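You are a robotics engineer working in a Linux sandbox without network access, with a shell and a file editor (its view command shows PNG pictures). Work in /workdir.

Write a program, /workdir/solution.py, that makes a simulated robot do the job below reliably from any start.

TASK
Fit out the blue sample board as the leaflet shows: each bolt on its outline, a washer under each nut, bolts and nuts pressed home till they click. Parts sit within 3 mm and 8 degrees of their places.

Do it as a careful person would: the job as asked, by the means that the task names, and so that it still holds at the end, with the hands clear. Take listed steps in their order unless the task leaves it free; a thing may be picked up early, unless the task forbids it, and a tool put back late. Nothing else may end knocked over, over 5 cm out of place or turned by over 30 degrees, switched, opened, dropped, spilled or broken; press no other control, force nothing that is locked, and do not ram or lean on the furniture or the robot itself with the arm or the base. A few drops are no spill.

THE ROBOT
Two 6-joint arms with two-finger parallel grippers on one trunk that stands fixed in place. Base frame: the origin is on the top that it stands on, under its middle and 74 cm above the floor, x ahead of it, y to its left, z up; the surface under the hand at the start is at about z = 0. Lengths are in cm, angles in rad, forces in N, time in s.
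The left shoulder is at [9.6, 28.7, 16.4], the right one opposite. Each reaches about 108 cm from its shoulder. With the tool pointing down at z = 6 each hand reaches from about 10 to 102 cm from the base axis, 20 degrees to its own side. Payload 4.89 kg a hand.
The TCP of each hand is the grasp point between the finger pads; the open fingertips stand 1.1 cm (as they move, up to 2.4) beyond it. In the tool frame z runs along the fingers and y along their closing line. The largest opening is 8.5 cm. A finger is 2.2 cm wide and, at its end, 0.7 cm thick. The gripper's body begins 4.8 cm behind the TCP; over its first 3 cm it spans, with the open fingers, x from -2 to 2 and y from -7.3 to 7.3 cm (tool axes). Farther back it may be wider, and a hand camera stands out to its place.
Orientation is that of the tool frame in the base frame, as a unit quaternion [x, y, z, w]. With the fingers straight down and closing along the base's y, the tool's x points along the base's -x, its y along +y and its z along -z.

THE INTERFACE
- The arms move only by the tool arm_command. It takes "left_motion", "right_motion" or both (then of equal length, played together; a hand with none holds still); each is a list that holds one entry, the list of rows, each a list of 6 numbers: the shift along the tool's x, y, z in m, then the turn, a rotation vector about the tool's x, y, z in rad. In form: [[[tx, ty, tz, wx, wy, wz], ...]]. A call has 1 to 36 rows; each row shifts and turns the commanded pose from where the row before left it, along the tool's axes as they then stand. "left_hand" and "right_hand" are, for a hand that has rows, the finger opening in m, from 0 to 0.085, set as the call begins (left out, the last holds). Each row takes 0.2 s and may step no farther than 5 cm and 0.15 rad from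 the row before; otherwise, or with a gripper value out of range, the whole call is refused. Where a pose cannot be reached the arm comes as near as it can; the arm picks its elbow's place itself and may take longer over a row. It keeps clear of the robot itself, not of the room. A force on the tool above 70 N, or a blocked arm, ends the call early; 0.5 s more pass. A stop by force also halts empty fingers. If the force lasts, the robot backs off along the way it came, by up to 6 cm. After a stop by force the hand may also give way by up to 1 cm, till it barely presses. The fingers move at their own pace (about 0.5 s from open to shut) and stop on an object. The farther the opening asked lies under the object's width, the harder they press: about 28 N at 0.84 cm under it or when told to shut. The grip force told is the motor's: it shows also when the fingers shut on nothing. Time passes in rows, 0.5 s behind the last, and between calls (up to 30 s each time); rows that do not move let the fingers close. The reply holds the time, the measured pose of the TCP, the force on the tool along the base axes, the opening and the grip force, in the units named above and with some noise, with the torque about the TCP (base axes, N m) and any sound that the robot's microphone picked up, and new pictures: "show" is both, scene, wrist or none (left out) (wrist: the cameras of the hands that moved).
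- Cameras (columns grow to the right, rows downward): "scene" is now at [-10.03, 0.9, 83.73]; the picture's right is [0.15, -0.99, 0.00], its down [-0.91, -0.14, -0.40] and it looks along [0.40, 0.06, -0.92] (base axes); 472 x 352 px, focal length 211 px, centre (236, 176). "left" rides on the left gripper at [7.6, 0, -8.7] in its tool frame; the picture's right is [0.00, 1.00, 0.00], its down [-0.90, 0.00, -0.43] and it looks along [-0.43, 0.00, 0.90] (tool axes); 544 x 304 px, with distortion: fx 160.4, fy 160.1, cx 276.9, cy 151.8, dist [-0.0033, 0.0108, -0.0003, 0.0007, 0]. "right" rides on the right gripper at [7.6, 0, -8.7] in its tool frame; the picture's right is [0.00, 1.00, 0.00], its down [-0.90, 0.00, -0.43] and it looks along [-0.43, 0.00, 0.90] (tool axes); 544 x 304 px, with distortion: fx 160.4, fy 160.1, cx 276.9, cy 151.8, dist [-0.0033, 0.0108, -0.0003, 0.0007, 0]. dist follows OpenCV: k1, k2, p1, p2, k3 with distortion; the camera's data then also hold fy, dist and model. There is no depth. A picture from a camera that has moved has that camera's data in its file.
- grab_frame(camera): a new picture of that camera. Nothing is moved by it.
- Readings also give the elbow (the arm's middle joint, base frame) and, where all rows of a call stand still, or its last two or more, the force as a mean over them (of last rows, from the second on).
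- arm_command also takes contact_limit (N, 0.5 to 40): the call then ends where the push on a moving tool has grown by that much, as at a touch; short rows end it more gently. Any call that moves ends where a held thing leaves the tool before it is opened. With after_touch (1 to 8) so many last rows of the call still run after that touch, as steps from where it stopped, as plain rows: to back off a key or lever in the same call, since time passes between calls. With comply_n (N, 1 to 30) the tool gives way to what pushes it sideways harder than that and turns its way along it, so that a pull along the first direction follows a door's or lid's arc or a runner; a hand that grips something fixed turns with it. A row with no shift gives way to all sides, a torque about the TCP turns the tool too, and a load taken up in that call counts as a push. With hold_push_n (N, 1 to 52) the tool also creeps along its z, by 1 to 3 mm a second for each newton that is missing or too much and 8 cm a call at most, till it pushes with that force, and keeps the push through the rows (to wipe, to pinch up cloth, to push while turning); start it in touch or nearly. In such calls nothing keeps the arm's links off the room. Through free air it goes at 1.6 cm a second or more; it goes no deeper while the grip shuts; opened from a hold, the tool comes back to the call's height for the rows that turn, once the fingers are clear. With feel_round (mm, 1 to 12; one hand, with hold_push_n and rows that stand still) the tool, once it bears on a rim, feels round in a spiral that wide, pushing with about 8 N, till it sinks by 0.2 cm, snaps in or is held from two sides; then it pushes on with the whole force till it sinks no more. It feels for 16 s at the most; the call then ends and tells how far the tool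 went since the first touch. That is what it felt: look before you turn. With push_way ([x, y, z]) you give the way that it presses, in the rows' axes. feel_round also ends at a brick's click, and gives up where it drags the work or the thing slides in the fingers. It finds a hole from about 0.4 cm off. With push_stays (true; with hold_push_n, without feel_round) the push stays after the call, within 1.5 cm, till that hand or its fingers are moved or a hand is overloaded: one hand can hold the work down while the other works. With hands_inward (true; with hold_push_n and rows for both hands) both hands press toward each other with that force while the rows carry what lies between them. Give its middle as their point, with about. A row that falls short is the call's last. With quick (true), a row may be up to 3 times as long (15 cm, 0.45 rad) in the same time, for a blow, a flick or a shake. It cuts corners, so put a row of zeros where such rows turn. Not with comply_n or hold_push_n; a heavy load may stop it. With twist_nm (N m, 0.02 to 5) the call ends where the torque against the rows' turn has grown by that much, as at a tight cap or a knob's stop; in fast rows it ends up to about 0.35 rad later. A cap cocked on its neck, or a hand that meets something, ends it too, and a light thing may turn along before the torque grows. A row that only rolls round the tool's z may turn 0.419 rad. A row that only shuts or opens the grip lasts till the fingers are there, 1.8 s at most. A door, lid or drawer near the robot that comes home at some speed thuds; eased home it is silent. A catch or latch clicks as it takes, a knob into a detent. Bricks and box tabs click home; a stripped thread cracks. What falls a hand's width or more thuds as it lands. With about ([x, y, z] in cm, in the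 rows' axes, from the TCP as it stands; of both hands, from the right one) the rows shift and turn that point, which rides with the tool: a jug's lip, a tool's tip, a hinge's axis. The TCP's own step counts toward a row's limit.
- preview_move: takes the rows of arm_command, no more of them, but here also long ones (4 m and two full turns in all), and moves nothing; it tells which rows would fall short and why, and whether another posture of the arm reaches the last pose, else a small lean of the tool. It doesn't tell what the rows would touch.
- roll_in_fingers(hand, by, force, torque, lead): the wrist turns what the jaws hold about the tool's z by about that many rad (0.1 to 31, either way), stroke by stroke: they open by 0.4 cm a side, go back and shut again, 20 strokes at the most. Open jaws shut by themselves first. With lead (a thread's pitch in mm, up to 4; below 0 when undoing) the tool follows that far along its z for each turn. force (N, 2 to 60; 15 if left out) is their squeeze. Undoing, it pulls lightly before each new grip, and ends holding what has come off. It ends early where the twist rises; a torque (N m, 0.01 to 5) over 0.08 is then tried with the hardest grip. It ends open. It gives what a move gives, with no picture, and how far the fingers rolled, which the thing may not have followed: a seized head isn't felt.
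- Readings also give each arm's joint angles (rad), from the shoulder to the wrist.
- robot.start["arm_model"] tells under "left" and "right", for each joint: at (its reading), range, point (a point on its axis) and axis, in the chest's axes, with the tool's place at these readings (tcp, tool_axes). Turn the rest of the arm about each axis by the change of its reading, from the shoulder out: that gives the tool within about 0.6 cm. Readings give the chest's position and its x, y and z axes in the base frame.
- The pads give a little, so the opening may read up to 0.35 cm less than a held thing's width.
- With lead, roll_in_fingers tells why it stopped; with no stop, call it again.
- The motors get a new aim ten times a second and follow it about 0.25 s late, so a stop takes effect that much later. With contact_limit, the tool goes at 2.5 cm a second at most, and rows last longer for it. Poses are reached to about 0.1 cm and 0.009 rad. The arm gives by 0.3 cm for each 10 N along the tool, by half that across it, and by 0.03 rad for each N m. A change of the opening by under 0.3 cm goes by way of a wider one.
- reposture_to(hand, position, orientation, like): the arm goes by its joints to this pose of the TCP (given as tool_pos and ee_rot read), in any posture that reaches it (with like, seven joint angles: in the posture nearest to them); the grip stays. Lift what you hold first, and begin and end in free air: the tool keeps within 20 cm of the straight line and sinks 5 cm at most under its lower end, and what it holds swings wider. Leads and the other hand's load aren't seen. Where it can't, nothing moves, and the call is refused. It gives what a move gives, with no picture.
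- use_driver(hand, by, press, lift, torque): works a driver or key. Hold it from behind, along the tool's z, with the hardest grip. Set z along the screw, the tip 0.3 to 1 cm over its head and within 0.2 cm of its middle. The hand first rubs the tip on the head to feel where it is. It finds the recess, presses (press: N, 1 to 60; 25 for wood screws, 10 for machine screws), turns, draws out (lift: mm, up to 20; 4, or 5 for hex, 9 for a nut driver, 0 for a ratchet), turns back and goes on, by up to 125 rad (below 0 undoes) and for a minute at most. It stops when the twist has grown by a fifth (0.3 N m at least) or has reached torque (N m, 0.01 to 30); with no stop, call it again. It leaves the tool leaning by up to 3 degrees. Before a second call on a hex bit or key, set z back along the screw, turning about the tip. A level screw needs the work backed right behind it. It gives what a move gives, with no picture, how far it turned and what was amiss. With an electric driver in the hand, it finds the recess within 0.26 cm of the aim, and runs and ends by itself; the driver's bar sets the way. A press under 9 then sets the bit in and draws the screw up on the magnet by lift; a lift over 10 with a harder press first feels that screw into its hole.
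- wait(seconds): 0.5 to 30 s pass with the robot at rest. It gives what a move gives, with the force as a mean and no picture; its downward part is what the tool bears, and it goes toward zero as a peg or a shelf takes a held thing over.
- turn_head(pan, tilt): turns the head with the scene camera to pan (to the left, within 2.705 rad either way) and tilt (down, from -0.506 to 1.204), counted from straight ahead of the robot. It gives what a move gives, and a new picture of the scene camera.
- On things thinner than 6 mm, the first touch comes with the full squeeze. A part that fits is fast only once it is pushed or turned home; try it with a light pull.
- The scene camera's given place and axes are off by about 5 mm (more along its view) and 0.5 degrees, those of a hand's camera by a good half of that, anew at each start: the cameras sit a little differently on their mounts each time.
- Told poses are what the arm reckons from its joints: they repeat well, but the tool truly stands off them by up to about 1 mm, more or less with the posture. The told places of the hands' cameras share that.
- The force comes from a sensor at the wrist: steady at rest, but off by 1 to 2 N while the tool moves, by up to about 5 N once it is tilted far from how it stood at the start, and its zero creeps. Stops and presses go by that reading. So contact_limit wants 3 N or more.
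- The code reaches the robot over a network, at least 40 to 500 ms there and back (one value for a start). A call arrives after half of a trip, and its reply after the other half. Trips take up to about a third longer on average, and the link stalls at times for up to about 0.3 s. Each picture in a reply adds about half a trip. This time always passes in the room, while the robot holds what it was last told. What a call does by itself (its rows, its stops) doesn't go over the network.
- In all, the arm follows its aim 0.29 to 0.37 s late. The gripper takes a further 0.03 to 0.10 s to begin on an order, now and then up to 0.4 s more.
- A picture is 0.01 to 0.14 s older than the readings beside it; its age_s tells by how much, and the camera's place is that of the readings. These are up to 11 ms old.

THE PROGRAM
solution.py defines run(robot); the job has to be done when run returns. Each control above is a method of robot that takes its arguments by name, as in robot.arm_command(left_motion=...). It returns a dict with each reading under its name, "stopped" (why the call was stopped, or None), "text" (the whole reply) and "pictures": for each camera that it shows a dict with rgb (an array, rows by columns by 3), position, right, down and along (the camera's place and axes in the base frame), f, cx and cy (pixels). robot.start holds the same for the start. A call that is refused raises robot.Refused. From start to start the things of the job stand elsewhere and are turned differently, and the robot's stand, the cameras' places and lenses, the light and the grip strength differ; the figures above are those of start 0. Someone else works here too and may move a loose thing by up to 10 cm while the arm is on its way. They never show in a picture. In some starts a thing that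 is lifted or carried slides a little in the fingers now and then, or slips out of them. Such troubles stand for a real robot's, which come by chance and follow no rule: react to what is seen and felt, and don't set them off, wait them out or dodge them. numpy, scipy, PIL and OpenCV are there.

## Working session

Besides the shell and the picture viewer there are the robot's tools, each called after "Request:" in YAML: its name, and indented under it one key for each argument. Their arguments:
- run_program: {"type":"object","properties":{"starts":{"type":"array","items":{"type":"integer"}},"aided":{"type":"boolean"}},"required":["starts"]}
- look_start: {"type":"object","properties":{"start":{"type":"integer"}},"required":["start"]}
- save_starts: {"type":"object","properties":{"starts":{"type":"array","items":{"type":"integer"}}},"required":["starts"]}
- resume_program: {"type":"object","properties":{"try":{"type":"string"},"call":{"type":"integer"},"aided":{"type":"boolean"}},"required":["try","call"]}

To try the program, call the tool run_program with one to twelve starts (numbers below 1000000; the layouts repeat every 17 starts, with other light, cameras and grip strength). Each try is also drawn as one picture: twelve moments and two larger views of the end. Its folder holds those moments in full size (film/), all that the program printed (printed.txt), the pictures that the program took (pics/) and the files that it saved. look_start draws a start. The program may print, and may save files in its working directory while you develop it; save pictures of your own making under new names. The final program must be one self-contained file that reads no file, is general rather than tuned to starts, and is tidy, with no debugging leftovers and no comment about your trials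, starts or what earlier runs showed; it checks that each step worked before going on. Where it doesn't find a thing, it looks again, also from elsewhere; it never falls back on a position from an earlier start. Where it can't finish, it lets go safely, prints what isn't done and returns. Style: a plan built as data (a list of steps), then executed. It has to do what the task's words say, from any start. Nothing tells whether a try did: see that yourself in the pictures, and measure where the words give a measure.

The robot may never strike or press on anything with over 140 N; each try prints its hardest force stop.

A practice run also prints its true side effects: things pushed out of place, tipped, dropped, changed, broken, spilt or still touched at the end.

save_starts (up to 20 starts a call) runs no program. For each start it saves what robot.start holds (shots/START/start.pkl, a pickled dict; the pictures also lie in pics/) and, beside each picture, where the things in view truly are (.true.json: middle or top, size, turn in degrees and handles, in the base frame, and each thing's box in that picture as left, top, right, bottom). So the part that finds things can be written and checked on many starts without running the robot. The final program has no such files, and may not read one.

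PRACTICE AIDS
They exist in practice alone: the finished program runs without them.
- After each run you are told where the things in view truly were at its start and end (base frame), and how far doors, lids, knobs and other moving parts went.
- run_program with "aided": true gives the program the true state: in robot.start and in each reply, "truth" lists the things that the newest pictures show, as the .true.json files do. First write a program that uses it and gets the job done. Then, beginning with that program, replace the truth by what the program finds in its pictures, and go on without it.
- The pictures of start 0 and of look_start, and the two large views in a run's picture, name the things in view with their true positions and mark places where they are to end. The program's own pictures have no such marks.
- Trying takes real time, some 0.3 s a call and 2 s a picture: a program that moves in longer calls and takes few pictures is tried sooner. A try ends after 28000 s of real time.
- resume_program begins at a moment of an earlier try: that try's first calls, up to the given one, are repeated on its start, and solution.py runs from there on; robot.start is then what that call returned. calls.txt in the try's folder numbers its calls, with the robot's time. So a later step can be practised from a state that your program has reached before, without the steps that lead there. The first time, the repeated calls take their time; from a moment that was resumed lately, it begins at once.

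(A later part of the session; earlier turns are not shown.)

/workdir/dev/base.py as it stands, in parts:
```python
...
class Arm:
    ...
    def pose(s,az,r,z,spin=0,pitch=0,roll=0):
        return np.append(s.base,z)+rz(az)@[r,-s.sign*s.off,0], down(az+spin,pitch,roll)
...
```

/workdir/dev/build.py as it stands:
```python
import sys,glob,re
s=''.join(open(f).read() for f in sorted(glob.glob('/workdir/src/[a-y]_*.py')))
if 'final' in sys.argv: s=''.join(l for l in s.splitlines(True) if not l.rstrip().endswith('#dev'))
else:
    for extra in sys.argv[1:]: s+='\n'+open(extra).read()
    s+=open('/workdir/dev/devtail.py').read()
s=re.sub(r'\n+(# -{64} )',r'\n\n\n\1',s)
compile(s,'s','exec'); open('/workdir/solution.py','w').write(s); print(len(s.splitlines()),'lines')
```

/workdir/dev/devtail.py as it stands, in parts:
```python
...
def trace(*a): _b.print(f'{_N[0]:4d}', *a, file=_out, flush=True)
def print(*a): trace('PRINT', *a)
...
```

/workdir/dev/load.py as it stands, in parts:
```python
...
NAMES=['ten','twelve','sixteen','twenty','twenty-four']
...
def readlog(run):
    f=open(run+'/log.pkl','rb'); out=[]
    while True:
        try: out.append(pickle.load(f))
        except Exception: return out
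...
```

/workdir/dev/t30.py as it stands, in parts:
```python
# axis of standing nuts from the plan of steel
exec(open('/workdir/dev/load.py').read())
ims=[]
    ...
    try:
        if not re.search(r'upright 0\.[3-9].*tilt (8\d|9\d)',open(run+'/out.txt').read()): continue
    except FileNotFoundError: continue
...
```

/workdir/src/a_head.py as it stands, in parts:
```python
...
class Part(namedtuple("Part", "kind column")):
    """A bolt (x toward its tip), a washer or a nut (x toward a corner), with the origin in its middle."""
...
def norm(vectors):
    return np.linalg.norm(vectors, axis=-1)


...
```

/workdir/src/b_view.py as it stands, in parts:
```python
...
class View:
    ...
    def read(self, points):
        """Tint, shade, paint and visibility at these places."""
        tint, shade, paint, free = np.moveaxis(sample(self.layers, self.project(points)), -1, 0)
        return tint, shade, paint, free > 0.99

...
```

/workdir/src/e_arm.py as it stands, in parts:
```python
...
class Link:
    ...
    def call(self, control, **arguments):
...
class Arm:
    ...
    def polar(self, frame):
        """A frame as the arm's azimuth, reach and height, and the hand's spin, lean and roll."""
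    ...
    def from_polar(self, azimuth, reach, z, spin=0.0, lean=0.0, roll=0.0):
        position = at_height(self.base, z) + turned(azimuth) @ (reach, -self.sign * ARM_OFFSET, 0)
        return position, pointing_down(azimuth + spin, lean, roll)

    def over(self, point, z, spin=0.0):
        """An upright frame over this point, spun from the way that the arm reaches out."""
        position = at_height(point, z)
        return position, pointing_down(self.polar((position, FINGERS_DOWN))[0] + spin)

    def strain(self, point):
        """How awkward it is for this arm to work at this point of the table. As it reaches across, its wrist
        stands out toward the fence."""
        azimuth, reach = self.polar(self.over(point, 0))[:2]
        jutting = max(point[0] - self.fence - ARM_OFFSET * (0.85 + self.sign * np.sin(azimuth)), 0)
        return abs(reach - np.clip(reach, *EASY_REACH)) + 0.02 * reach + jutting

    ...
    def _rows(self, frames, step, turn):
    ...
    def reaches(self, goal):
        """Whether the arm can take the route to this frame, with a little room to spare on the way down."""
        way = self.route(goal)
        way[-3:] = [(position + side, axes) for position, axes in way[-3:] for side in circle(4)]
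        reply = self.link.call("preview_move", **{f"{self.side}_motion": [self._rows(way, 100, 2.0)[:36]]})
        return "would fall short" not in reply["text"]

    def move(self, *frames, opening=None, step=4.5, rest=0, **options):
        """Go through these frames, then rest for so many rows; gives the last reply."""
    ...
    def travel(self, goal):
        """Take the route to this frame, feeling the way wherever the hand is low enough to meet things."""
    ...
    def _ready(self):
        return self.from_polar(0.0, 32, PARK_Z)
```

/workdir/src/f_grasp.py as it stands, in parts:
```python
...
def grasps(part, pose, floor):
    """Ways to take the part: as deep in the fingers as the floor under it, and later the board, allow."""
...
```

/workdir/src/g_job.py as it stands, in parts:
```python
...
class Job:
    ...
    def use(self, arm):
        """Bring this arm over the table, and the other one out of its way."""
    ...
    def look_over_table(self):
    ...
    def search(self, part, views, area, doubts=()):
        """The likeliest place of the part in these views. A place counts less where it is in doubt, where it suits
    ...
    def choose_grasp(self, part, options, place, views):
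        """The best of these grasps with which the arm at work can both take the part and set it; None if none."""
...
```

```bash
cd /workdir && ls shots | wc -l; python3 - <<'E'
exec(open('/workdir/dev/load.py').read())
import json
s=pickle.load(open(sorted(glob.glob('shots/*/start.pkl'))[0],'rb'))
m=s['arm_model']['left']; print(m if not isinstance(m,dict) else {k:(v if k!='joints' else [(j['range']) for j in v]) for k,v in m.items()})
P={}
for f in glob.glob('shots/*/pics/*.true.json'):
    j=json.load(open(f)); j=j if isinstance(j,list) else j.get('things',j)
    for t in j:
        if t['name'].startswith('size') and 'washer' not in t['name']: P[(int(f.split('/')[1]),t['name'])]=t['centre']
for run in glob.glob('runs/*'):
    try: t=open(run+'/out.txt').read()
    except: continue
    for m in re.finditer(r'fit the M(\d+) (bolt|nut)\n.*?candidate.*?\[(.*?)\]',t):
        P.setdefault((int(run.split('start')[1]),f"size {NAMES[[10,12,16,20,24].index(int(m.group(1)))]} {m.group(2)}"),np.array(m.group(3).replace(',',' ').split(),float)[:3])
print(len(P),len({k[0] for k in P}))
pickle.dump(P,open('dev/allpos.pkl','wb'))
for k,c in sorted(P.items()):
    d=min(norm(np.array(c[:2])-(6,s*42)) for s in (1,-1))
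    if d<22.5: print(k[0],f'L{k[0]%17}',k[1][5:],np.round(c[:2]),round(d,1),end='; ')
E
```

```text
17
{'at': [-0.26128, 0.01606, 0.0, 1.69611, 1.71269, 1.57062, -0.26215], 'range': [[-2.96706, 2.96706], [-1.65806, 1.95477], [0.0, 0.0], [0.03491, 2.86234], [-1.15192, 4.76475], [-2.96706, 2.96706], [-3.05433, 3.05433]], 'point': [[6.0, 42.0, 0.0], [9.56, 28.67, 0.0], [9.56, 28.67, 0.0], [6.84, 41.5, 42.5], [44.33, 51.52, 36.97], [47.61, 39.25, 36.97], [57.28, 41.84, 26.98]], 'axis': [[0.0, 0.0, -1.0], [-0.2583, 0.9661, 0.0], [0.0, 0.0, 0.0], [-0.2583, 0.9661, 0.0], [0.2583, -0.9661, 0.0], [0.9661, 0.2583, 0.0005], [-0.0005, 0.0001, 1.0]], 'slides': [False, False, False, False, False, False, False], 'tcp': [57.29, 41.84, 12.77], 'tool_axes': [[-1.0, 0.0009, -0.0005], [0.0009, 1.0, -0.0001], [0.0005, -0.0001, -1.0]]}
774 87
0 L0 twelve bolt [20. 36.] 15.1; 0 L0 twelve nut [ 21. -28.] 20.4; 0 L0 twenty bolt [16. 30.] 16.1; 2 L2 twelve nut [ 22. -38.] 16.5; 2 L2 twenty nut [  1. -30.] 13.4; 2 L2 twenty-four bolt [21. 29.] 19.7; 3 L3 twenty-four bolt [27. 44.] 21.2; 4 L4 twelve nut [ 27. -36.] 22.0; 5 L5 ten nut [  9. -21.] 21.6; 5 L5 twelve bolt [27. 39.] 21.1; 5 L5 twenty-four nut [ 26. -34.] 21.3; 6 L6 sixteen nut [ 11. -27.] 15.9; 6 L6 twenty bolt [21. 44.] 15.3; 7 L7 ten nut [ 28. -40.] 22.0; 7 L7 twenty bolt [27. 50.] 22.1; 7 L7 twenty-four bolt [21. 37.] 16.2; 7 L7 twenty-four nut [ 10. -23.] 19.3; 8 L8 sixteen nut [  9. -21.] 21.1; 8 L8 twelve nut [ 27. -40.] 20.6; 8 L8 twenty bolt [24. 35.] 19.7; 8 L8 twenty-four nut [ 19. -37.] 14.0; 10 L10 sixteen bolt [24. 29.] 22.2; 10 L10 sixteen nut [  5. -26.] 16.3; 10 L10 twenty bolt [24. 45.] 18.6; 11 L11 ten nut [ 20. -24.] 22.5; 11 L11 twenty bolt [25. 32.] 21.4; 11 L11 twenty-four nut [ 26. -39.] 19.8; 12 L12 sixteen bolt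 [20. 51.] 16.9; 12 L12 twenty-four bolt [22. 41.] 16.0; 13 L13 sixteen bolt [26. 47.] 20.8; 13 L13 twenty nut [ 12. -21.] 21.6; 13 L13 twenty-four bolt [24. 37.] 18.2; 14 L14 twelve bolt [16. 25.] 19.8; 14 L14 twenty-four bolt [22. 45.] 16.4; 14 L14 twenty-four nut [ 18. -38.] 12.8; 15 L15 twenty bolt [22. 43.] 15.7; 16 L16 sixteen nut [ 13. -23.] 19.9; 16 L16 twelve bolt [20. 37.] 15.4; 16 L16 twenty-four bolt [20. 30.] 18.2; 20 L3 twenty-four bolt [27. 44.] 21.2; 25 L8 twelve nut [ 26. -40.] 20.6; 30 L13 sixteen bolt [26. 47.] 20.7; 30 L13 twenty-four bolt [23. 37.] 18.0; 37 L3 twenty-four bolt [27. 44.] 21.2; 39 L5 ten nut [  9. -21.] 21.6; 39 L5 twelve bolt [27. 39.] 21.1; 39 L5 twenty-four nut [ 26. -34.] 21.4; 41 L7 ten nut [ 28. -40.] 22.0; 41 L7 twenty bolt [27. 50.] 22.2; 41 L7 twenty-four bolt [21. 37.] 16.1; 41 L7 twenty-four nut [ 10. -23.] 19.4; 42 L8 sixteen nut [  9. -21.] 21.1; 42 L8 twelve nut [ 26. -40.] 20.6; 42 L8 twenty bolt [24. 35.] 19.7; 43 L9 sixteen bolt [24. 42.] 18.2; 45 L11 twenty bolt [25. 32.] 21.4; 54 L3 twenty-four bolt [27. 44.] 21.2; 56 L5 twelve bolt [27. 39.] 21.2; 58 L7 twenty bolt [27. 50.] 22.1; 58 L7 twenty-four bolt [21. 37.] 16.1; 58 L7 twenty-four nut [ 10. -23.] 19.4; 59 L8 twenty bolt [24. 35.] 19.6; 60 L9 sixteen bolt [24. 42.] 18.1; 64 L13 sixteen bolt [26. 47.] 20.8; 64 L13 twenty-four bolt [23. 37.] 18.1; 70 L2 twelve nut [ 22. -38.] 16.4; 70 L2 twenty nut [  1. -30.] 13.4; 70 L2 twenty-four bolt [21. 29.] 19.7; 71 L3 twenty-four bolt [27. 44.] 21.2; 72 L4 twelve nut [ 27. -36.] 22.1; 73 L5 ten nut [  9. -21.] 21.5; 73 L5 twelve bolt [27. 39.] 21.0; 73 L5 twenty-four nut [ 26. -34.] 21.3; 74 L6 sixteen nut [ 11. -27.] 15.8; 74 L6 twenty bolt [21. 44.] 15.3; 75 L7 ten nut [ 28. -40.] 21.9; 75 L7 twenty bolt [27. 50.] 22.1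; 75 L7 twenty-four bolt [21. 37.] 16.1; 75 L7 twenty-four nut [ 10. -23.] 19.5; 76 L8 sixteen nut [  9. -21.] 21.1; 76 L8 twelve nut [ 26. -40.] 20.6; 76 L8 twenty bolt [24. 35.] 19.6; 76 L8 twenty-four nut [ 19. -37.] 14.0; 77 L9 sixteen bolt [24. 42.] 18.2; 79 L11 ten nut [ 20. -24.] 22.4; 79 L11 twenty bolt [25. 32.] 21.4; 79 L11 twenty-four nut [ 26. -39.] 19.8; 81 L13 sixteen bolt [26. 47.] 20.9; 81 L13 sixteen nut [ 12. -29.] 14.3; 81 L13 twenty nut [ 12. -21.] 21.7; 81 L13 twenty-four bolt [24. 37.] 18.2; 83 L15 twenty bolt [22. 43.] 15.8; 84 L16 sixteen nut [ 13. -23.] 19.9; 84 L16 twelve bolt [21. 37.] 15.4; 84 L16 twenty-four bolt [20. 30.] 18.2; 85 L0 twelve bolt [20. 36.] 15.0; 85 L0 twelve nut [ 21. -28.] 20.4; 85 L0 twenty bolt [16. 30.] 16.0; 87 L2 twelve nut [ 22. -38.] 16.5; 87 L2 twenty nut [  1. -30.] 13.4; 87 L2 twenty-four bolt [21. 29.] 19.8; 88 L3 twenty-four bolt [27. 44.] 21.1; 89 L4 twelve nut [ 27. -36.] 22.1; 90 L5 ten nut [  9. -21.] 21.6; 90 L5 twelve bolt [27. 39.] 21.1; 90 L5 twenty-four nut [ 26. -34.] 21.4; 91 L6 sixteen nut [ 11. -27.] 15.9; 91 L6 twenty bolt [21. 43.] 15.3; 92 L7 ten nut [ 28. -40.] 22.0; 92 L7 twenty bolt [27. 50.] 22.1; 92 L7 twenty-four bolt [21. 37.] 16.1; 92 L7 twenty-four nut [ 10. -23.] 19.4; 93 L8 sixteen nut [  9. -21.] 21.2; 93 L8 twelve nut [ 27. -40.] 20.6; 93 L8 twenty bolt [24. 35.] 19.6; 93 L8 twenty-four nut [ 19. -37.] 14.0; 94 L9 sixteen bolt [24. 41.] 18.2; 95 L10 sixteen bolt [24. 29.] 22.3; 95 L10 sixteen nut [  5. -26.] 16.3; 95 L10 twenty bolt [24. 45.] 18.4; 96 L11 ten nut [ 20. -24.] 22.5; 96 L11 twenty bolt [25. 32.] 21.3; 96 L11 twenty-four nut [ 26. -39.] 19.9; 97 L12 sixteen bolt [20. 51.] 16.8; 97 L12 twenty-four bolt [22. 41.] 16.0; 98 L13 sixteen bolt [26. 47.] 20.8; 98 L13 sixteen nut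 [ 12. -29.] 14.2; 98 L13 twenty nut [ 12. -21.] 21.6; 98 L13 twenty-four bolt [23. 37.] 18.1; 99 L14 twelve bolt [16. 25.] 20.0; 99 L14 twenty-four bolt [22. 46.] 16.4; 99 L14 twenty-four nut [ 18. -38.] 12.8; 100 L15 twenty bolt [22. 43.] 15.8; 101 L16 sixteen nut [ 13. -23.] 19.9; 101 L16 twelve bolt [21. 37.] 15.4; 101 L16 twenty-four bolt [20. 30.] 18.3; 102 L0 twelve bolt [20. 36.] 15.1; 102 L0 twelve nut [ 21. -28.] 20.4; 102 L0 twenty bolt [17. 30.] 16.2; 104 L2 twelve nut [ 22. -38.] 16.4; 104 L2 twenty nut [  1. -30.] 13.5; 104 L2 twenty-four bolt [21. 29.] 19.7; 114 L12 sixteen bolt [20. 51.] 16.9; 114 L12 twenty-four bolt [22. 41.] 16.0; 121 L2 twelve nut [ 22. -39.] 16.4; 121 L2 twenty nut [  1. -30.] 13.5; 121 L2 twenty-four bolt [21. 29.] 19.8; 122 L3 twenty-four bolt [27. 44.] 21.2; 123 L4 twelve nut [ 27. -36.] 22.1; 124 L5 ten nut [  9. -21.] 21.6; 124 L5 twelve bolt [27. 39.] 21.0; 124 L5 twenty-four nut [ 26. -34.] 21.3; 125 L6 sixteen nut [ 11. -27.] 15.8; 125 L6 twenty bolt [21. 44.] 15.3; 126 L7 ten nut [ 28. -40.] 21.9; 126 L7 twelve nut [ 28. -40.] 21.9; 126 L7 twenty bolt [27. 50.] 22.2; 126 L7 twenty-four bolt [21. 37.] 16.1; 126 L7 twenty-four nut [ 10. -23.] 19.4; 127 L8 twenty bolt [24. 35.] 19.6; 127 L8 twenty-four nut [ 19. -37.] 14.0; 128 L9 sixteen bolt [24. 42.] 18.2; 129 L10 sixteen bolt [24. 29.] 22.2; 129 L10 sixteen nut [  5. -26.] 16.4; 129 L10 twenty bolt [24. 45.] 18.4; 130 L11 twenty bolt [25. 32.] 21.4; 131 L12 sixteen bolt [20. 51.] 16.9; 131 L12 twenty-four bolt [22. 41.] 16.0; 132 L13 sixteen bolt [26. 47.] 20.8; 132 L13 twenty-four bolt [23. 37.] 18.1; 133 L14 twelve bolt [16. 25.] 19.9; 133 L14 twenty-four bolt [22. 45.] 16.4; 134 L15 twenty bolt [22. 43.] 15.9; 135 L16 twelve bolt [21. 37.] 15.4; 135 L16 twenty-four bolt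 [20. 30.] 18.2; 136 L0 twenty bolt [16. 30.] 16.0; 
```

```bash
cd /workdir && python3 - <<'E'
import glob,re,collections
R=collections.defaultdict(list)
for run in sorted(glob.glob('runs/02*')):
    t=open(run+'/out.txt').read(); n=int(run.split('start')[1])
    for blk in re.split(r'\n(?= *\d+ (?:fit the|see that|move the))',t):
        m=re.match(r' *\d+ fit the (M\d+ \w+)',blk)
        if not m: continue
        blk=blk.split('PRINT')[0]
        g=re.findall(r'grasp (\w+) (\S+) \[(.*?)\] \S+ \[.*?\] (\d+)',blk)
        oor=blk.count('approached as far')
        if g and (int(g[-1][3])>2 or oor): R[(n%17,m.group(1))].append(f"{n}:{g[-1][0][0]} c{g[-1][1]} r{float(g[-1][2].split()[1]):.0f} miss{g[-1][3]}"+(f' OOR{oor}' if oor else ''))
for k in sorted(R): print(k,R[k][:4])
E
```

```text
(2, 'M16 bolt') ['70:l c1.89 r20 miss3', '104:l c1.73 r21 miss3', '2:l c1.73 r21 miss3']
(2, 'M16 nut') ['70:l c0.58 r56 miss7', '87:l c0.35 r56 miss6', '104:l c0.58 r56 miss7', '121:l c0.36 r56 miss6']
(2, 'M20 nut') ['70:l c0.35 r70 miss5', '87:l c0.35 r70 miss6', '104:l c0.34 r70 miss5', '121:l c0.35 r70 miss5']
(3, 'M24 nut') ['71:r c0.38 r22 miss5', '88:r c0.35 r22 miss5']
(6, 'M20 bolt') ['74:r c2.32 r86 miss18', '91:r c2.33 r86 miss21', '6:r c2.32 r86 miss18', '125:r c1.87 r86 miss10']
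(7, 'M20 bolt') ['75:l c0.5 r18 miss4', '92:l c0.5 r18 miss4', '7:l c0.5 r18 miss4']
(8, 'M24 nut') ['76:l c0.35 r79 miss5', '76:l c0.35 r79 miss5', '93:l c0.34 r79 miss5', '127:l c0.35 r79 miss5']
(12, 'M10 nut') ['97:r c0.41 r20 miss5', '114:r c0.36 r20 miss6']
(12, 'M16 bolt') ['97:r c3.86 r93 miss9', '114:r c3.99 r93 miss8', '12:r c3.99 r93 miss8', '131:r c3.84 r93 miss8']
(13, 'M16 bolt') ['81:l c2.22 r17 miss6', '98:l c2.17 r17 miss6', '132:l c2.17 r16 miss6', '132:l c2.17 r17 miss6']
(14, 'M24 bolt') ['99:r c2.96 r89 miss13', '133:r c2.8 r89 miss12']
(16, 'M10 bolt') ['135:l c4.35 r21 miss3']
```

```bash
cd /workdir && cat > dev/x10.py <<'E'
def run(robot):
    job = Job(robot)
    for arm in job.arms.values():
        arm.travel(arm._ready())
    for arm in job.arms.values():
        for z in (42, 34):
          for reach in (32, 28, 24):
            way = [arm.from_polar(-a * arm.sign, reach, z) for a in np.linspace(0, 2.5, 11)]
            r = job.link.call("preview_move", **{f"{arm.side}_motion": [arm._rows(way, 100, 2.0)]})
            trace(arm.side, z, reach, 'would fall' in r['text'])
        way = [arm.from_polar(-a * arm.sign, 24, 42) for a in np.linspace(0, 2.5, 11)]
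        arm.move(*way); trace(arm.position, arm.polar(arm.frame))
    job.link.call("turn_head", pan=0, tilt=1.2)
    arm = job.arms['right']
    arm.move(*[arm.from_polar(-a * arm.sign, 24, 42) for a in np.linspace(2.5, 0, 11)])
    arm.travel(arm.over((30, 30), 12))
    for p in ((20, 51), (21, 44), (17, 44), (16, 50), (12, 30), (5, 29), (0, 30)):
        trace(p, [int(arm.reaches(arm.over(p, 2.6, s))) for s in np.arange(-2.8, 2.9, 0.7)])
E
python3 dev/build.py dev/x10.py
```

```text
1758 lines
```

Request:
run_program:
  starts: [131]
  aided: true

```text
start 131: the program ran to its end; ended at 30 s after 82 calls; force stops 0; side effects: none; picture: runs/030_start131/film.png
truly, at the start (base frame, cm): blue sample board middle [20.1, 7.7, 2.7], turned -90.0 degrees; size ten washer middle [39.0, -23.3, 2.7], turned -89.0 degrees; size twelve washer middle [38.8, -13.7, 2.7], turned -89.0 degrees; size twenty washer middle [38.7, -8.9, 2.8], turned -89.0 degrees; size twenty-four washer middle [38.9, -18.5, 2.8], turned -89.0 degrees; size ten bolt middle [33.6, 48.6, 2.3], turned -81.0 degrees; size twelve bolt middle [42.1, 44.6, 0.8], turned -73.0 degrees; size sixteen nut middle [55.1, -29.0, 0.7], turned 26.0 degrees; size twenty nut middle [42.6, -43.4, 0.8], turned -146.0 degrees; size twenty bolt middle [35.9, 33.8, 3.1], turned -81.0 degrees; size twenty-four nut middle [22.6, -18.4, 1.0], turned -142.0 degrees; size twenty-four bolt middle [21.9, 40.7, 1.7], turned -16.0 degrees; leaflet middle [54.7, -1.4, 13.3], turned -94.0 degrees; washer board middle [38.9, -18.5, 1.6], turned -89.0 degrees; bolt rest middle [34.4, 43.4, 2.2], turned -81.0 degrees
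truly, at the end (base frame, cm): blue sample board middle [20.1, 7.7, 2.7], turned -90.0 degrees; size ten washer middle [38.9, -23.3, 2.7], turned -89.0 degrees; size twelve washer middle [38.7, -13.7, 2.7], turned -89.0 degrees; size twenty washer middle [38.6, -8.9, 2.8], turned -89.0 degrees; size twenty-four washer middle [38.8, -18.5, 2.8], turned -89.0 degrees; size ten bolt middle [33.6, 48.6, 2.3], turned -81.0 degrees; size twelve bolt middle [42.1, 44.6, 0.8], turned -73.0 degrees; size sixteen bolt middle [20.2, 51.4, 1.0], turned 82.0 degrees; size twenty bolt middle [35.9, 33.8, 3.1], turned -81.0 degrees; size twenty-four bolt middle [21.9, 40.7, 1.7], turned -16.0 degrees; bolt rest middle [34.4, 43.4, 2.2], turned -81.0 degrees; pivot nut middle [30.0, 61.8, 0.7], turned -51.0 degrees; pivot washer middle [38.5, 62.4, 2.8], turned -90.0 degrees; leaflet middle [53.5, -1.6, 13.3], turned -95.0 degrees; pivot nut middle [30.5, 67.8, 0.7], turned -64.0 degrees; pivot washer middle [38.5, 67.8, 2.8], turned -90.0 degrees
```

```bash
cd /workdir && awk '$1+0<=20 || !/preview/' runs/030_start131/out.txt | sed 's/  */ /g' | cut -c1-190 | tail -32
```

```text
 3 left 42 32 False
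 4 left 42 28 False
 5 left 42 24 False
 6 left 34 32 False
 7 left 34 28 False
 8 left 34 24 False
 9 [-21.09 38.35 42.26] [-2.5 23.86 42.26 -0. -0. 0. ]
 10 right 42 32 False
 11 right 42 28 False
 12 right 42 24 False
 13 right 34 32 False
 14 right 34 28 False
 15 right 34 24 False
 16 [-21.09 -38.36 42.34] [ 2.5 23.86 42.34 0. -0. -0. ]
 20 > preview ['right hand would fall short: row 4, 5, 6, 7, 8, 9, 10, 11, 12, 13, 14, 15, 16 (row 4: joint 3 at its end (1 is at the shoulder); short by 4.8 cm and 0']
 28 (20, 51) [0, 0, 0, 0, 0, 0, 0, 0, 0]
 37 (21, 44) [0, 0, 0, 0, 0, 0, 1, 1, 0]
 46 (17, 44) [0, 0, 0, 0, 0, 0, 0, 0, 0]
 55 (16, 50) [0, 0, 0, 0, 0, 0, 0, 0, 0]
 64 (12, 30) [0, 0, 0, 0, 0, 0, 0, 0, 0]
 73 (5, 29) [0, 0, 0, 0, 0, 0, 0, 0, 0]
 82 (0, 30) [0, 0, 0, 0, 0, 0, 0, 0, 0]
```

View /workdir/runs/030_start131/film.png

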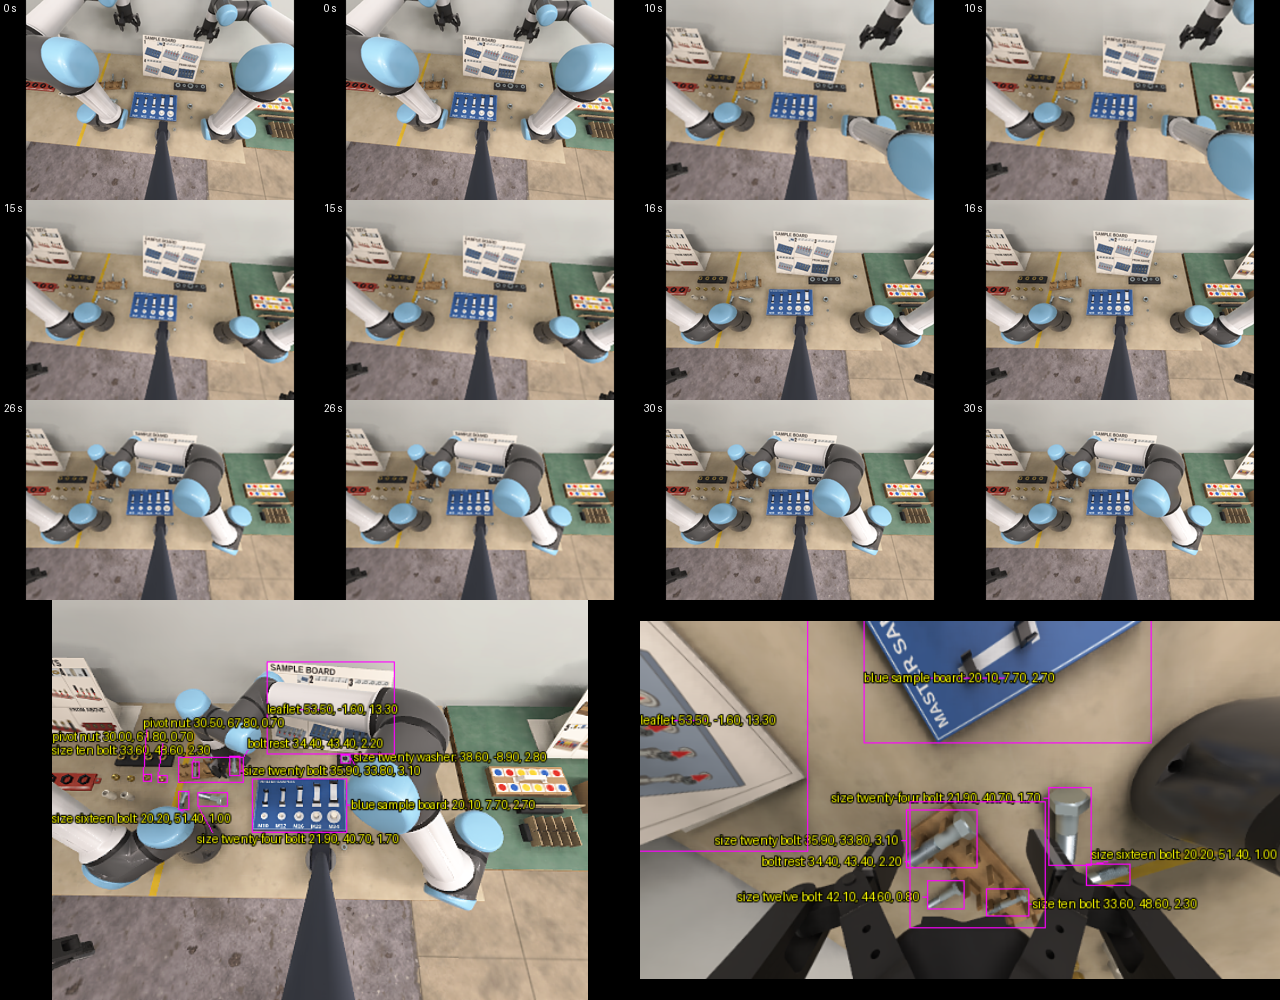

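```bash
cd /workdir && python3 - <<'E'
exec(open('/workdir/dev/load.py').read())
for tag,x in readlog('runs/030_start131'):
    if tag=='call' and x[1]=='preview_move' and x[0]>=20 and (x[0]-20)%9 in (0,2,4,6,8):
        m=re.search(r'short: row ([\d, ]+)\(row \d+: (.*?); short by (\S+) cm and (\S+)',x[3]['text'])
        print(x[0],m and (m.group(1).split(',')[0],m.group(2)[:32].replace('the arm would meet','meet'),m.group(3)),end='\n' if (x[0]-20)%9==8 else ' ')
E
```

```text
20 ('4', 'joint 3 at its end (1 is at the ', '4.8') 22 ('2', 'joint 3 at its end (1 is at the ', '4.6') 24 ('1', 'joint 3 at its end (1 is at the ', '4.3') 26 ('2', 'joint 3 at its end (1 is at the ', '4.6') 28 ('4', 'joint 3 at its end (1 is at the ', '4.7')
29 ('4', 'meet the other arm', '0.3') 31 ('2', 'meet the other arm', '1.4') 33 ('4', 'meet the other arm', '0.8') 35 None 37 ('16 ', "meet the robot's b", '1.2')
38 ('4', 'meet the other arm', '3.9') 40 ('2', 'meet the other arm', '5.3') 42 ('1', 'meet the other arm', '6.2') 44 ('2', 'meet the other arm', '1.7') 46 ('4', 'meet the other arm', '1.3')
47 ('4', 'meet the other arm', '6.3') 49 ('2', 'meet the other arm', '8.7') 51 ('1', 'meet the other arm', '8.8') 53 ('2', 'meet the other arm', '6.4') 55 ('4', 'meet the other arm', '3.1')
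56 ('4', 'meet the other arm', '3.5') 58 ('2', 'meet the other arm', '1.6') 60 ('7', "meet the robot's b", '0.8') 62 ('8', "meet the robot's b", '0.8') 64 ('4', 'meet the other arm', '3.6')
65 ('3', 'meet the other arm', '2.7') 67 ('2', 'meet the other arm', '11.0') 69 ('7', 'meet the other arm', '0.8') 71 ('2', 'meet the other arm', '3.4') 73 ('3', 'meet the other arm', '2.4')
74 ('3', 'meet the other arm', '4.9') 76 ('1', 'meet the other arm', '2.0') 78 ('1', 'meet the other arm', '1.0') 80 ('2', 'meet the other arm', '10.8') 82 ('3', 'meet the other arm', '5.3')
```

```bash
cd /workdir && cat > dev/x10.py <<'E'
def run(robot):
    job = Job(robot); job.look_over_table()
    cases = [(2, (20.2, 51.4, 3.05)), (3, (21.2, 43.6, 0.3)), (3, (21.2, 43.6, 1.5)), (4, (22, 45.4, 2.02)), (4, (21.9, 40.7, 1.29)), (1, (20, 36, 0.5)), (1, (20, 36, 2.0)), (3, (16, 30, 1.0)), (2, (20.2, 51.4, 1.5)), (0, (20.2, 51.4, 3.05)), (2, (17, 55, 1.0))]
    for side in ('left', 'right'):
        arm = job.use(job.arms[side]); arm.travel(arm.over((30, 25), 12))
        for col, (x, y, yaw) in cases:
            part = Part('bolt', col); pose = np.array([x, y, part.lying_z, yaw, 0.06])
            trace('CASE', side, part, pose[[0, 1, 3]], 'strain', round(arm.strain(pose), 1))
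            job.choose_grasp(part, grasps(part, pose, 0), pose, [])
E
python3 dev/build.py dev/x10.py
```

```text
1749 lines
```

Request:
run_program:
  starts: [131]
  aided: true

```text
start 131: the program ran to its end; ended at 73 s after 251 calls; force stops 0; side effects: none; picture: runs/031_start131/film.png
truly, at the start (base frame, cm): blue sample board middle [20.1, 7.7, 2.7], turned -90.0 degrees; size ten washer middle [39.0, -23.3, 2.7], turned -89.0 degrees; size twelve washer middle [38.8, -13.7, 2.7], turned -89.0 degrees; size twenty washer middle [38.7, -8.9, 2.8], turned -89.0 degrees; size twenty-four washer middle [38.9, -18.5, 2.8], turned -89.0 degrees; size ten bolt middle [33.6, 48.6, 2.3], turned -81.0 degrees; size twelve bolt middle [42.1, 44.6, 0.8], turned -73.0 degrees; size sixteen nut middle [55.1, -29.0, 0.7], turned 26.0 degrees; size twenty nut middle [42.6, -43.4, 0.8], turned -146.0 degrees; size twenty bolt middle [35.9, 33.8, 3.1], turned -81.0 degrees; size twenty-four nut middle [22.6, -18.4, 1.0], turned -142.0 degrees; size twenty-four bolt middle [21.9, 40.7, 1.7], turned -16.0 degrees; leaflet middle [54.7, -1.4, 13.3], turned -94.0 degrees; washer board middle [38.9, -18.5, 1.6], turned -89.0 degrees; bolt rest middle [34.4, 43.4, 2.2], turned -81.0 degrees
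truly, at the end (base frame, cm): blue sample board middle [20.1, 7.7, 2.7], turned -90.0 degrees; size ten washer middle [38.9, -23.3, 2.7], turned -89.0 degrees; size twelve washer middle [38.7, -13.7, 2.7], turned -89.0 degrees; size twenty washer middle [38.6, -8.9, 2.8], turned -89.0 degrees; size twenty-four washer middle [38.8, -18.5, 2.8], turned -89.0 degrees; size ten bolt middle [33.6, 48.6, 2.3], turned -81.0 degrees; size twelve bolt middle [42.1, 44.6, 0.8], turned -73.0 degrees; size sixteen bolt middle [20.2, 51.4, 1.0], turned 82.0 degrees; size twenty bolt middle [35.9, 33.8, 3.1], turned -81.0 degrees; size twenty-four bolt middle [21.9, 40.7, 1.7], turned -16.0 degrees; bolt rest middle [34.4, 43.4, 2.2], turned -81.0 degrees; leaflet middle [53.5, -1.6, 13.3], turned -95.0 degrees; pivot nut middle [30.0, 61.8, 0.7], turned -51.0 degrees; pivot washer middle [38.5, 62.4, 2.8], turned -90.0 degrees; pivot nut middle [30.5, 67.8, 0.7], turned -64.0 degrees; pivot washer middle [38.5, 67.8, 2.8], turned -90.0 degrees
```

```bash
cd /workdir && grep -v preview runs/031_start131/out.txt | sed 's/  */ /g' | cut -d' ' -f3- | tr '\n' ' ' | sed 's/CASE/\n/g' | cut -c1-130
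```

```text
spot 0.79 [20. 7.5 2.07 4.71] leaflet [44.37 -2.04 -0.04] board [20. 7.5 2.07 4.71] 
 left M16 bolt [20.2 51.4 3.05] strain 12.6 grasp left 6.64 [ 1.39 11.85 2.72 -1.48 0.54 -0. ] 2.7 [0. 0. 1.98] 13 -22.57 
 left M20 bolt [21.2 43.6 0.3] strain 15.7 grasp left 5.5 [ 1.1 8.86 2.75 -0.8 0.46 0. ] 3.1 [0. 0. 1.65] 9 -15.31 
 left M20 bolt [21.2 43.6 1.5] strain 15.7 grasp left 6.73 [ 1.09 9.24 3.24 0.43 0.25 -0.4 ] 2.5 [0. 0. 2.22] 17 -18.33 
 left M24 bolt [22. 45.4 2.02] strain 13.7 grasp left 5.46 [ 1.12 10.65 3.29 0.89 0.06 -0.4 ] 3.5 [0. 0. 1.92] 4 -19.41 
 left M24 bolt [21.9 40.7 1.29] strain 14.4 grasp left 5.37 [ 0.84 10.07 3.29 0.44 0.06 -0.4 ] 3.5 [0. 0. 1.92] 6 -14.03 
 left M12 bolt [20. 36. 0.5] strain 15.8 
 left M12 bolt [20. 36. 2.] strain 15.8 grasp left 6.64 [ 0.52 9.05 2.72 1.48 -0.54 -0. ] 2.3 [0. 0. 2.26] 8 -7.14 
 left M20 bolt [16. 30. 1.] strain 15.0 grasp left 6.46 [ 0.06 9.76 3.28 0.89 -0.13 -0.4 ] 3.1 [0. 0. 2.21] 12 -1.45 
 left M16 bolt [20.2 51.4 1.5] strain 12.6 grasp left 5.95 [ 1.45 11.64 3.05 -3.08 -0.26 0.2 ] 2.7 [0. 0. 2.15] 8 -26.12 
 left M10 bolt [20.2 51.4 3.05] strain 12.6 
 left M16 bolt [17. 55. 1.] strain 12.6 grasp left 5.47 [ 1.71 11.54 3.05 -0.69 0.26 -0.2 ] 2.7 [0. 0. 2.15] 8 -28.13 
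 right M16 bolt [20.2 51.4 3.05] strain 11.4 
 right M20 bolt [21.2 43.6 0.3] strain 3.6 grasp right 3.78 [ 1.24 85.95 2.55 2.2 -0.06 -0. ] 3.1 [0. 0. 1.28] 1 -14.8 
 right M20 bolt [21.2 43.6 1.5] strain 3.6 
 right M24 bolt [22. 45.4 2.02] strain 5.6 grasp right 5.48 [ 1.23 87.85 3.03 0.76 -0.14 -0.2 ] 3.5 [0. 0. 1.55] 7 -18.17 
 right M24 bolt [21.9 40.7 1.29] strain 1.7 grasp right 5.3 [ 1.21 83.19 3.29 0.06 0.06 -0.4 ] 3.5 [0. 0. 1.92] 5 -14.03 
 right M12 bolt [20. 36. 0.5] strain 1.6 grasp right 4.48 [ 1.22 77.86 2.88 -0.73 0.06 -0.2 ] 2.3 [0. 0. 2.14] 3 -7.04 
 right M12 bolt [20. 36. 2.] strain 1.6 grasp right 4.49 [ 1.22 78.47 2.88 0.77 0.06 -0.2 ] 2.3 [0. 0. 2.14] 2 -9.9 
 right M20 bolt [16. 30. 1.] strain 1.4 grasp right 5.69 [ 1.24 71.23 3.11 -0.25 0.06 -0.4 ] 2.5 [0. 0. 2.] 17 -2.04 
 right M16 bolt [20.2 51.4 1.5] strain 11.4 
 right M10 bolt [20.2 51.4 3.05] strain 11.4 
 right M16 bolt [17. 55. 1.] strain 14.6 
```

```bash
cd /workdir && wc -l src/* && cat src/e_arm*
```

```text
  181 src/a_head.py
  116 src/b_view.py
  137 src/c_board.py
  198 src/d_parts.py
  203 src/e_arm.py
  163 src/f_grasp.py
  695 src/g_job.py
 1693 total
# ---------------------------------------------------------------- moving an arm

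WIDE_OPEN = 8.5
LIFT_Z, TRAVEL_Z, SURVEY_Z, PARK_Z = 8.0, 11.5, 16.0, 42.0
ARM_OFFSET = 13.33
EASY_REACH = (23.0, 84.0)
STIFFNESS = np.array([67.0, 67.0, 33.0])


class Setback(Exception):
    """A step did not work, and is to be begun again."""


class Link:
    """The robot, with an ear on every reply: it counts the parts that click home, less those that pop out again."""

    def __init__(self, robot):
        self.robot = robot
        self.clicks = 0

    def call(self, control, **arguments):
        try:
            reply = getattr(self.robot, control)(**arguments)
        except self.robot.Refused as refusal:
            raise Setback(f"the robot refused: {refusal}") from refusal
        heard = str(reply.get("heard", ""))
        self.clicks += heard.count("snap") + heard.count("click") - heard.count("pop")
        return reply


def lifted(frame):
    return raised(frame, max(LIFT_Z - frame[0][2], 0))


def hover(frame):
    """The frame lifted off the table, then drawn back along the fingers to the height of travel."""
    position, axes = lifted(frame)
    return position + axes[:, 2] / axes[2, 2] * max(TRAVEL_Z - position[2], 0), axes


class Arm:
    def __init__(self, link, side):
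        self.link, self.side = link, side
        self.sign = 1 if side == "left" else -1
        self.base = np.array([6.0, 42.0 * self.sign])
        self.mount = np.zeros(6)
        self.fence = np.inf
        self.asked_opening = WIDE_OPEN
        self._note(link.robot.start)

    def _note(self, reply):
        self.position = np.array(reply[f"{self.side}_tool_pos"], float)
        self.axes = Rotation.from_quat(reply[f"{self.side}_ee_rot"]).as_matrix()
        self.force = np.array(reply[f"{self.side}_force"], float)
        self.opening = reply[f"{self.side}_opening"]

    @property
    def frame(self):
        return self.position, self.axes

    def polar(self, frame):
        """A frame as the arm's azimuth, reach and height, and the hand's spin, lean and roll."""
        offset = frame[0][:2] - self.base
        reach = np.sqrt(max(offset @ offset - ARM_OFFSET ** 2, 1.0))
        azimuth = wrap(np.arctan2(offset[1], offset[0]) + self.sign * np.arctan2(ARM_OFFSET, reach))
        yaw = 2 * np.arctan2(*Rotation.from_matrix(frame[1] @ FINGERS_DOWN).as_quat()[2:])
        roll, lean, _ = turn_between(pointing_down(yaw), frame[1])
        return np.array([azimuth, reach, frame[0][2], wrap(yaw - azimuth), lean, roll])

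    def from_polar(self, azimuth, reach, z, spin=0.0, lean=0.0, roll=0.0):
        position = at_height(self.base, z) + turned(azimuth) @ (reach, -self.sign * ARM_OFFSET, 0)
        return position, pointing_down(azimuth + spin, lean, roll)

    def over(self, point, z, spin=0.0):
        """An upright frame over this point, spun from the way that the arm reaches out."""
        position = at_height(point, z)
        return position, pointing_down(self.polar((position, FINGERS_DOWN))[0] + spin)

    def strain(self, point):
        """How awkward it is for this arm to work at this point of the table. As it reaches across, its wrist
        stands out toward the fence."""
        azimuth, reach = self.polar(self.over(point, 0))[:2]
        jutting = max(point[0] - self.fence - ARM_OFFSET * (0.85 + self.sign * np.sin(azimuth)), 0)
        return abs(reach - np.clip(reach, *EASY_REACH)) + 0.02 * reach + jutting

    def freed(self, frame):
        """The nearest frame where the hand can turn freely: off the arm's base, the camera post and the fence."""
        azimuth, reach, *rest = self.polar(frame)
        position, axes = self.from_polar(azimuth, max(reach, 28), *rest)
        position[0] = np.clip(position[0], 20 if abs(position[1]) < 28 else -np.inf, self.fence)
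        return position, axes

    def swing(self, start, goal):
        """Frames on a way round the arm's own base, on which the wrist doesn't wind up."""
        first = self.polar(start)
        change = self.polar(goal) - first
        count = int(max(abs(change[0]) / 0.25, abs(change[3]) / 0.8)) + 1
        return [self.freed(self.from_polar(*(first + change * k / count))) for k in range(1, count)] + [goal]

    def route(self, goal):
        """Frames on a way up, across and down."""
        start, end = hover(self.frame), hover(goal)
        near = norm(start[0] - end[0]) < 14 and norm(turn_between(start[1], end[1])) < 0.5
        near &= abs(self.polar(start)[3] - self.polar(end)[3]) < np.pi
        across = [] if near else [self.freed(start), *self.swing(self.freed(start), self.freed(end))]
        return [lifted(self.frame), start, *across, end, lifted(goal), goal]

    def _rows(self, frames, step, turn):
        rows, (position, axes) = [], self.frame
        for target, target_axes in frames:
            shift, spin = target - position, turn_between(axes, target_axes)
            count = int(np.ceil(max(norm(shift) / step, norm(spin) / turn) - 1e-6))
            for _ in range(count):
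                rows.append(np.append(shift @ axes / count / 100, spin / count).tolist())
                axes = axes @ rotation(spin / count)
            position = target
        return rows

    def reaches(self, goal):
        """Whether the arm can take the route to this frame, with a little room to spare on the way down."""
        way = self.route(goal)
        way[-3:] = [(position + side, axes) for position, axes in way[-3:] for side in circle(4)]
        reply = self.link.call("preview_move", **{f"{self.side}_motion": [self._rows(way, 100, 2.0)[:36]]})
        return "would fall short" not in reply["text"]

    def move(self, *frames, opening=None, step=4.5, rest=0, **options):
        """Go through these frames, then rest for so many rows; gives the last reply."""
        rows = self._rows(frames, step, 0.145) + [[0.0] * 6] * rest or [[0.0] * 6]
        if opening is not None:
            self.asked_opening = float(min(opening, WIDE_OPEN))
            options[f"{self.side}_hand"] = self.asked_opening / 100
        while True:
            options[f"{self.side}_motion"], rows = [rows[:36]], rows[36:]
            reply = self.link.call("arm_command", **options)
            self._note(reply)
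            if reply["stopped"] or not rows:
                return reply

    def go(self, *frames, **options):
        """A move that has to arrive."""
        for way in (frames, frames[-1:]):
            if self.move(*way, **options)["stopped"]:
                raise Setback(f"the {self.side} arm was stopped")
            miss = norm(self.position - way[-1][0]) + 8 * norm(turn_between(self.axes, way[-1][1]))
            if not 1 < miss < 3:
                break
        if miss > 1:
            raise Setback(f"the {self.side} arm fell short")

    def travel(self, goal):
        """Take the route to this frame, feeling the way wherever the hand is low enough to meet things."""
        way = self.route(goal)
        first = 2 if self.position[2] < TRAVEL_Z - 0.5 else 0
        if first:
            self.go(*way[:first], contact_limit=12)
        if goal[0][2] < TRAVEL_Z - 0.5:
            self.go(*way[first:-2])
            self.go(*way[-2:], contact_limit=8)
        else:
            self.go(*way[first:])

    def shift(self, by, **options):
        return self.move((self.position + by, self.axes), **options)

    def lower(self, frame, limit=4):
        """Go gently toward this frame; tells whether something stopped the hand."""
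        return bool(self.move(frame, step=0.2, contact_limit=limit)["stopped"])

    def bearing_down(self, force):
        """The options with which a move keeps up this push toward the table."""
        return {"hold_push_n": force, "push_way": (-UP @ self.axes).tolist()}

    def home_in(self, frame, **options):
        for _ in range(3):
            self.go(frame, step=1.0, rest=1, **options)
            if norm((self.position - frame[0])[:2]) < 0.04:
                break

    def grip(self, opening):
        self.move(opening=opening, rest=3)

    def look(self, board=None):
        picture = self.move(rest=1, show="wrist")["pictures"][self.side]
        return View(picture, self.frame, self.opening, self.mount, board)

    def back_off(self):
        """Get up and into the open as far as possible, whatever went wrong."""
        for onward in (lifted, hover, self.freed, hover):
            self.move(onward(self.frame), contact_limit=15)

    def unpark(self):
        self.go(*self.swing(self.frame, self._ready()))

    def park(self):
        """Swing round to the back, where the shoulder and the elbow leave the table to the other arm."""
        parked = self.from_polar(2.85 * self.sign, 44, PARK_Z)
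        if self.position[2] < PARK_Z - 1:
            self.travel(self._ready())
        if norm(self.position - parked[0]) > 1:
            self.go(*self.swing(self.frame, parked))

    def _ready(self):
        return self.from_polar(0.0, 32, PARK_Z)
```

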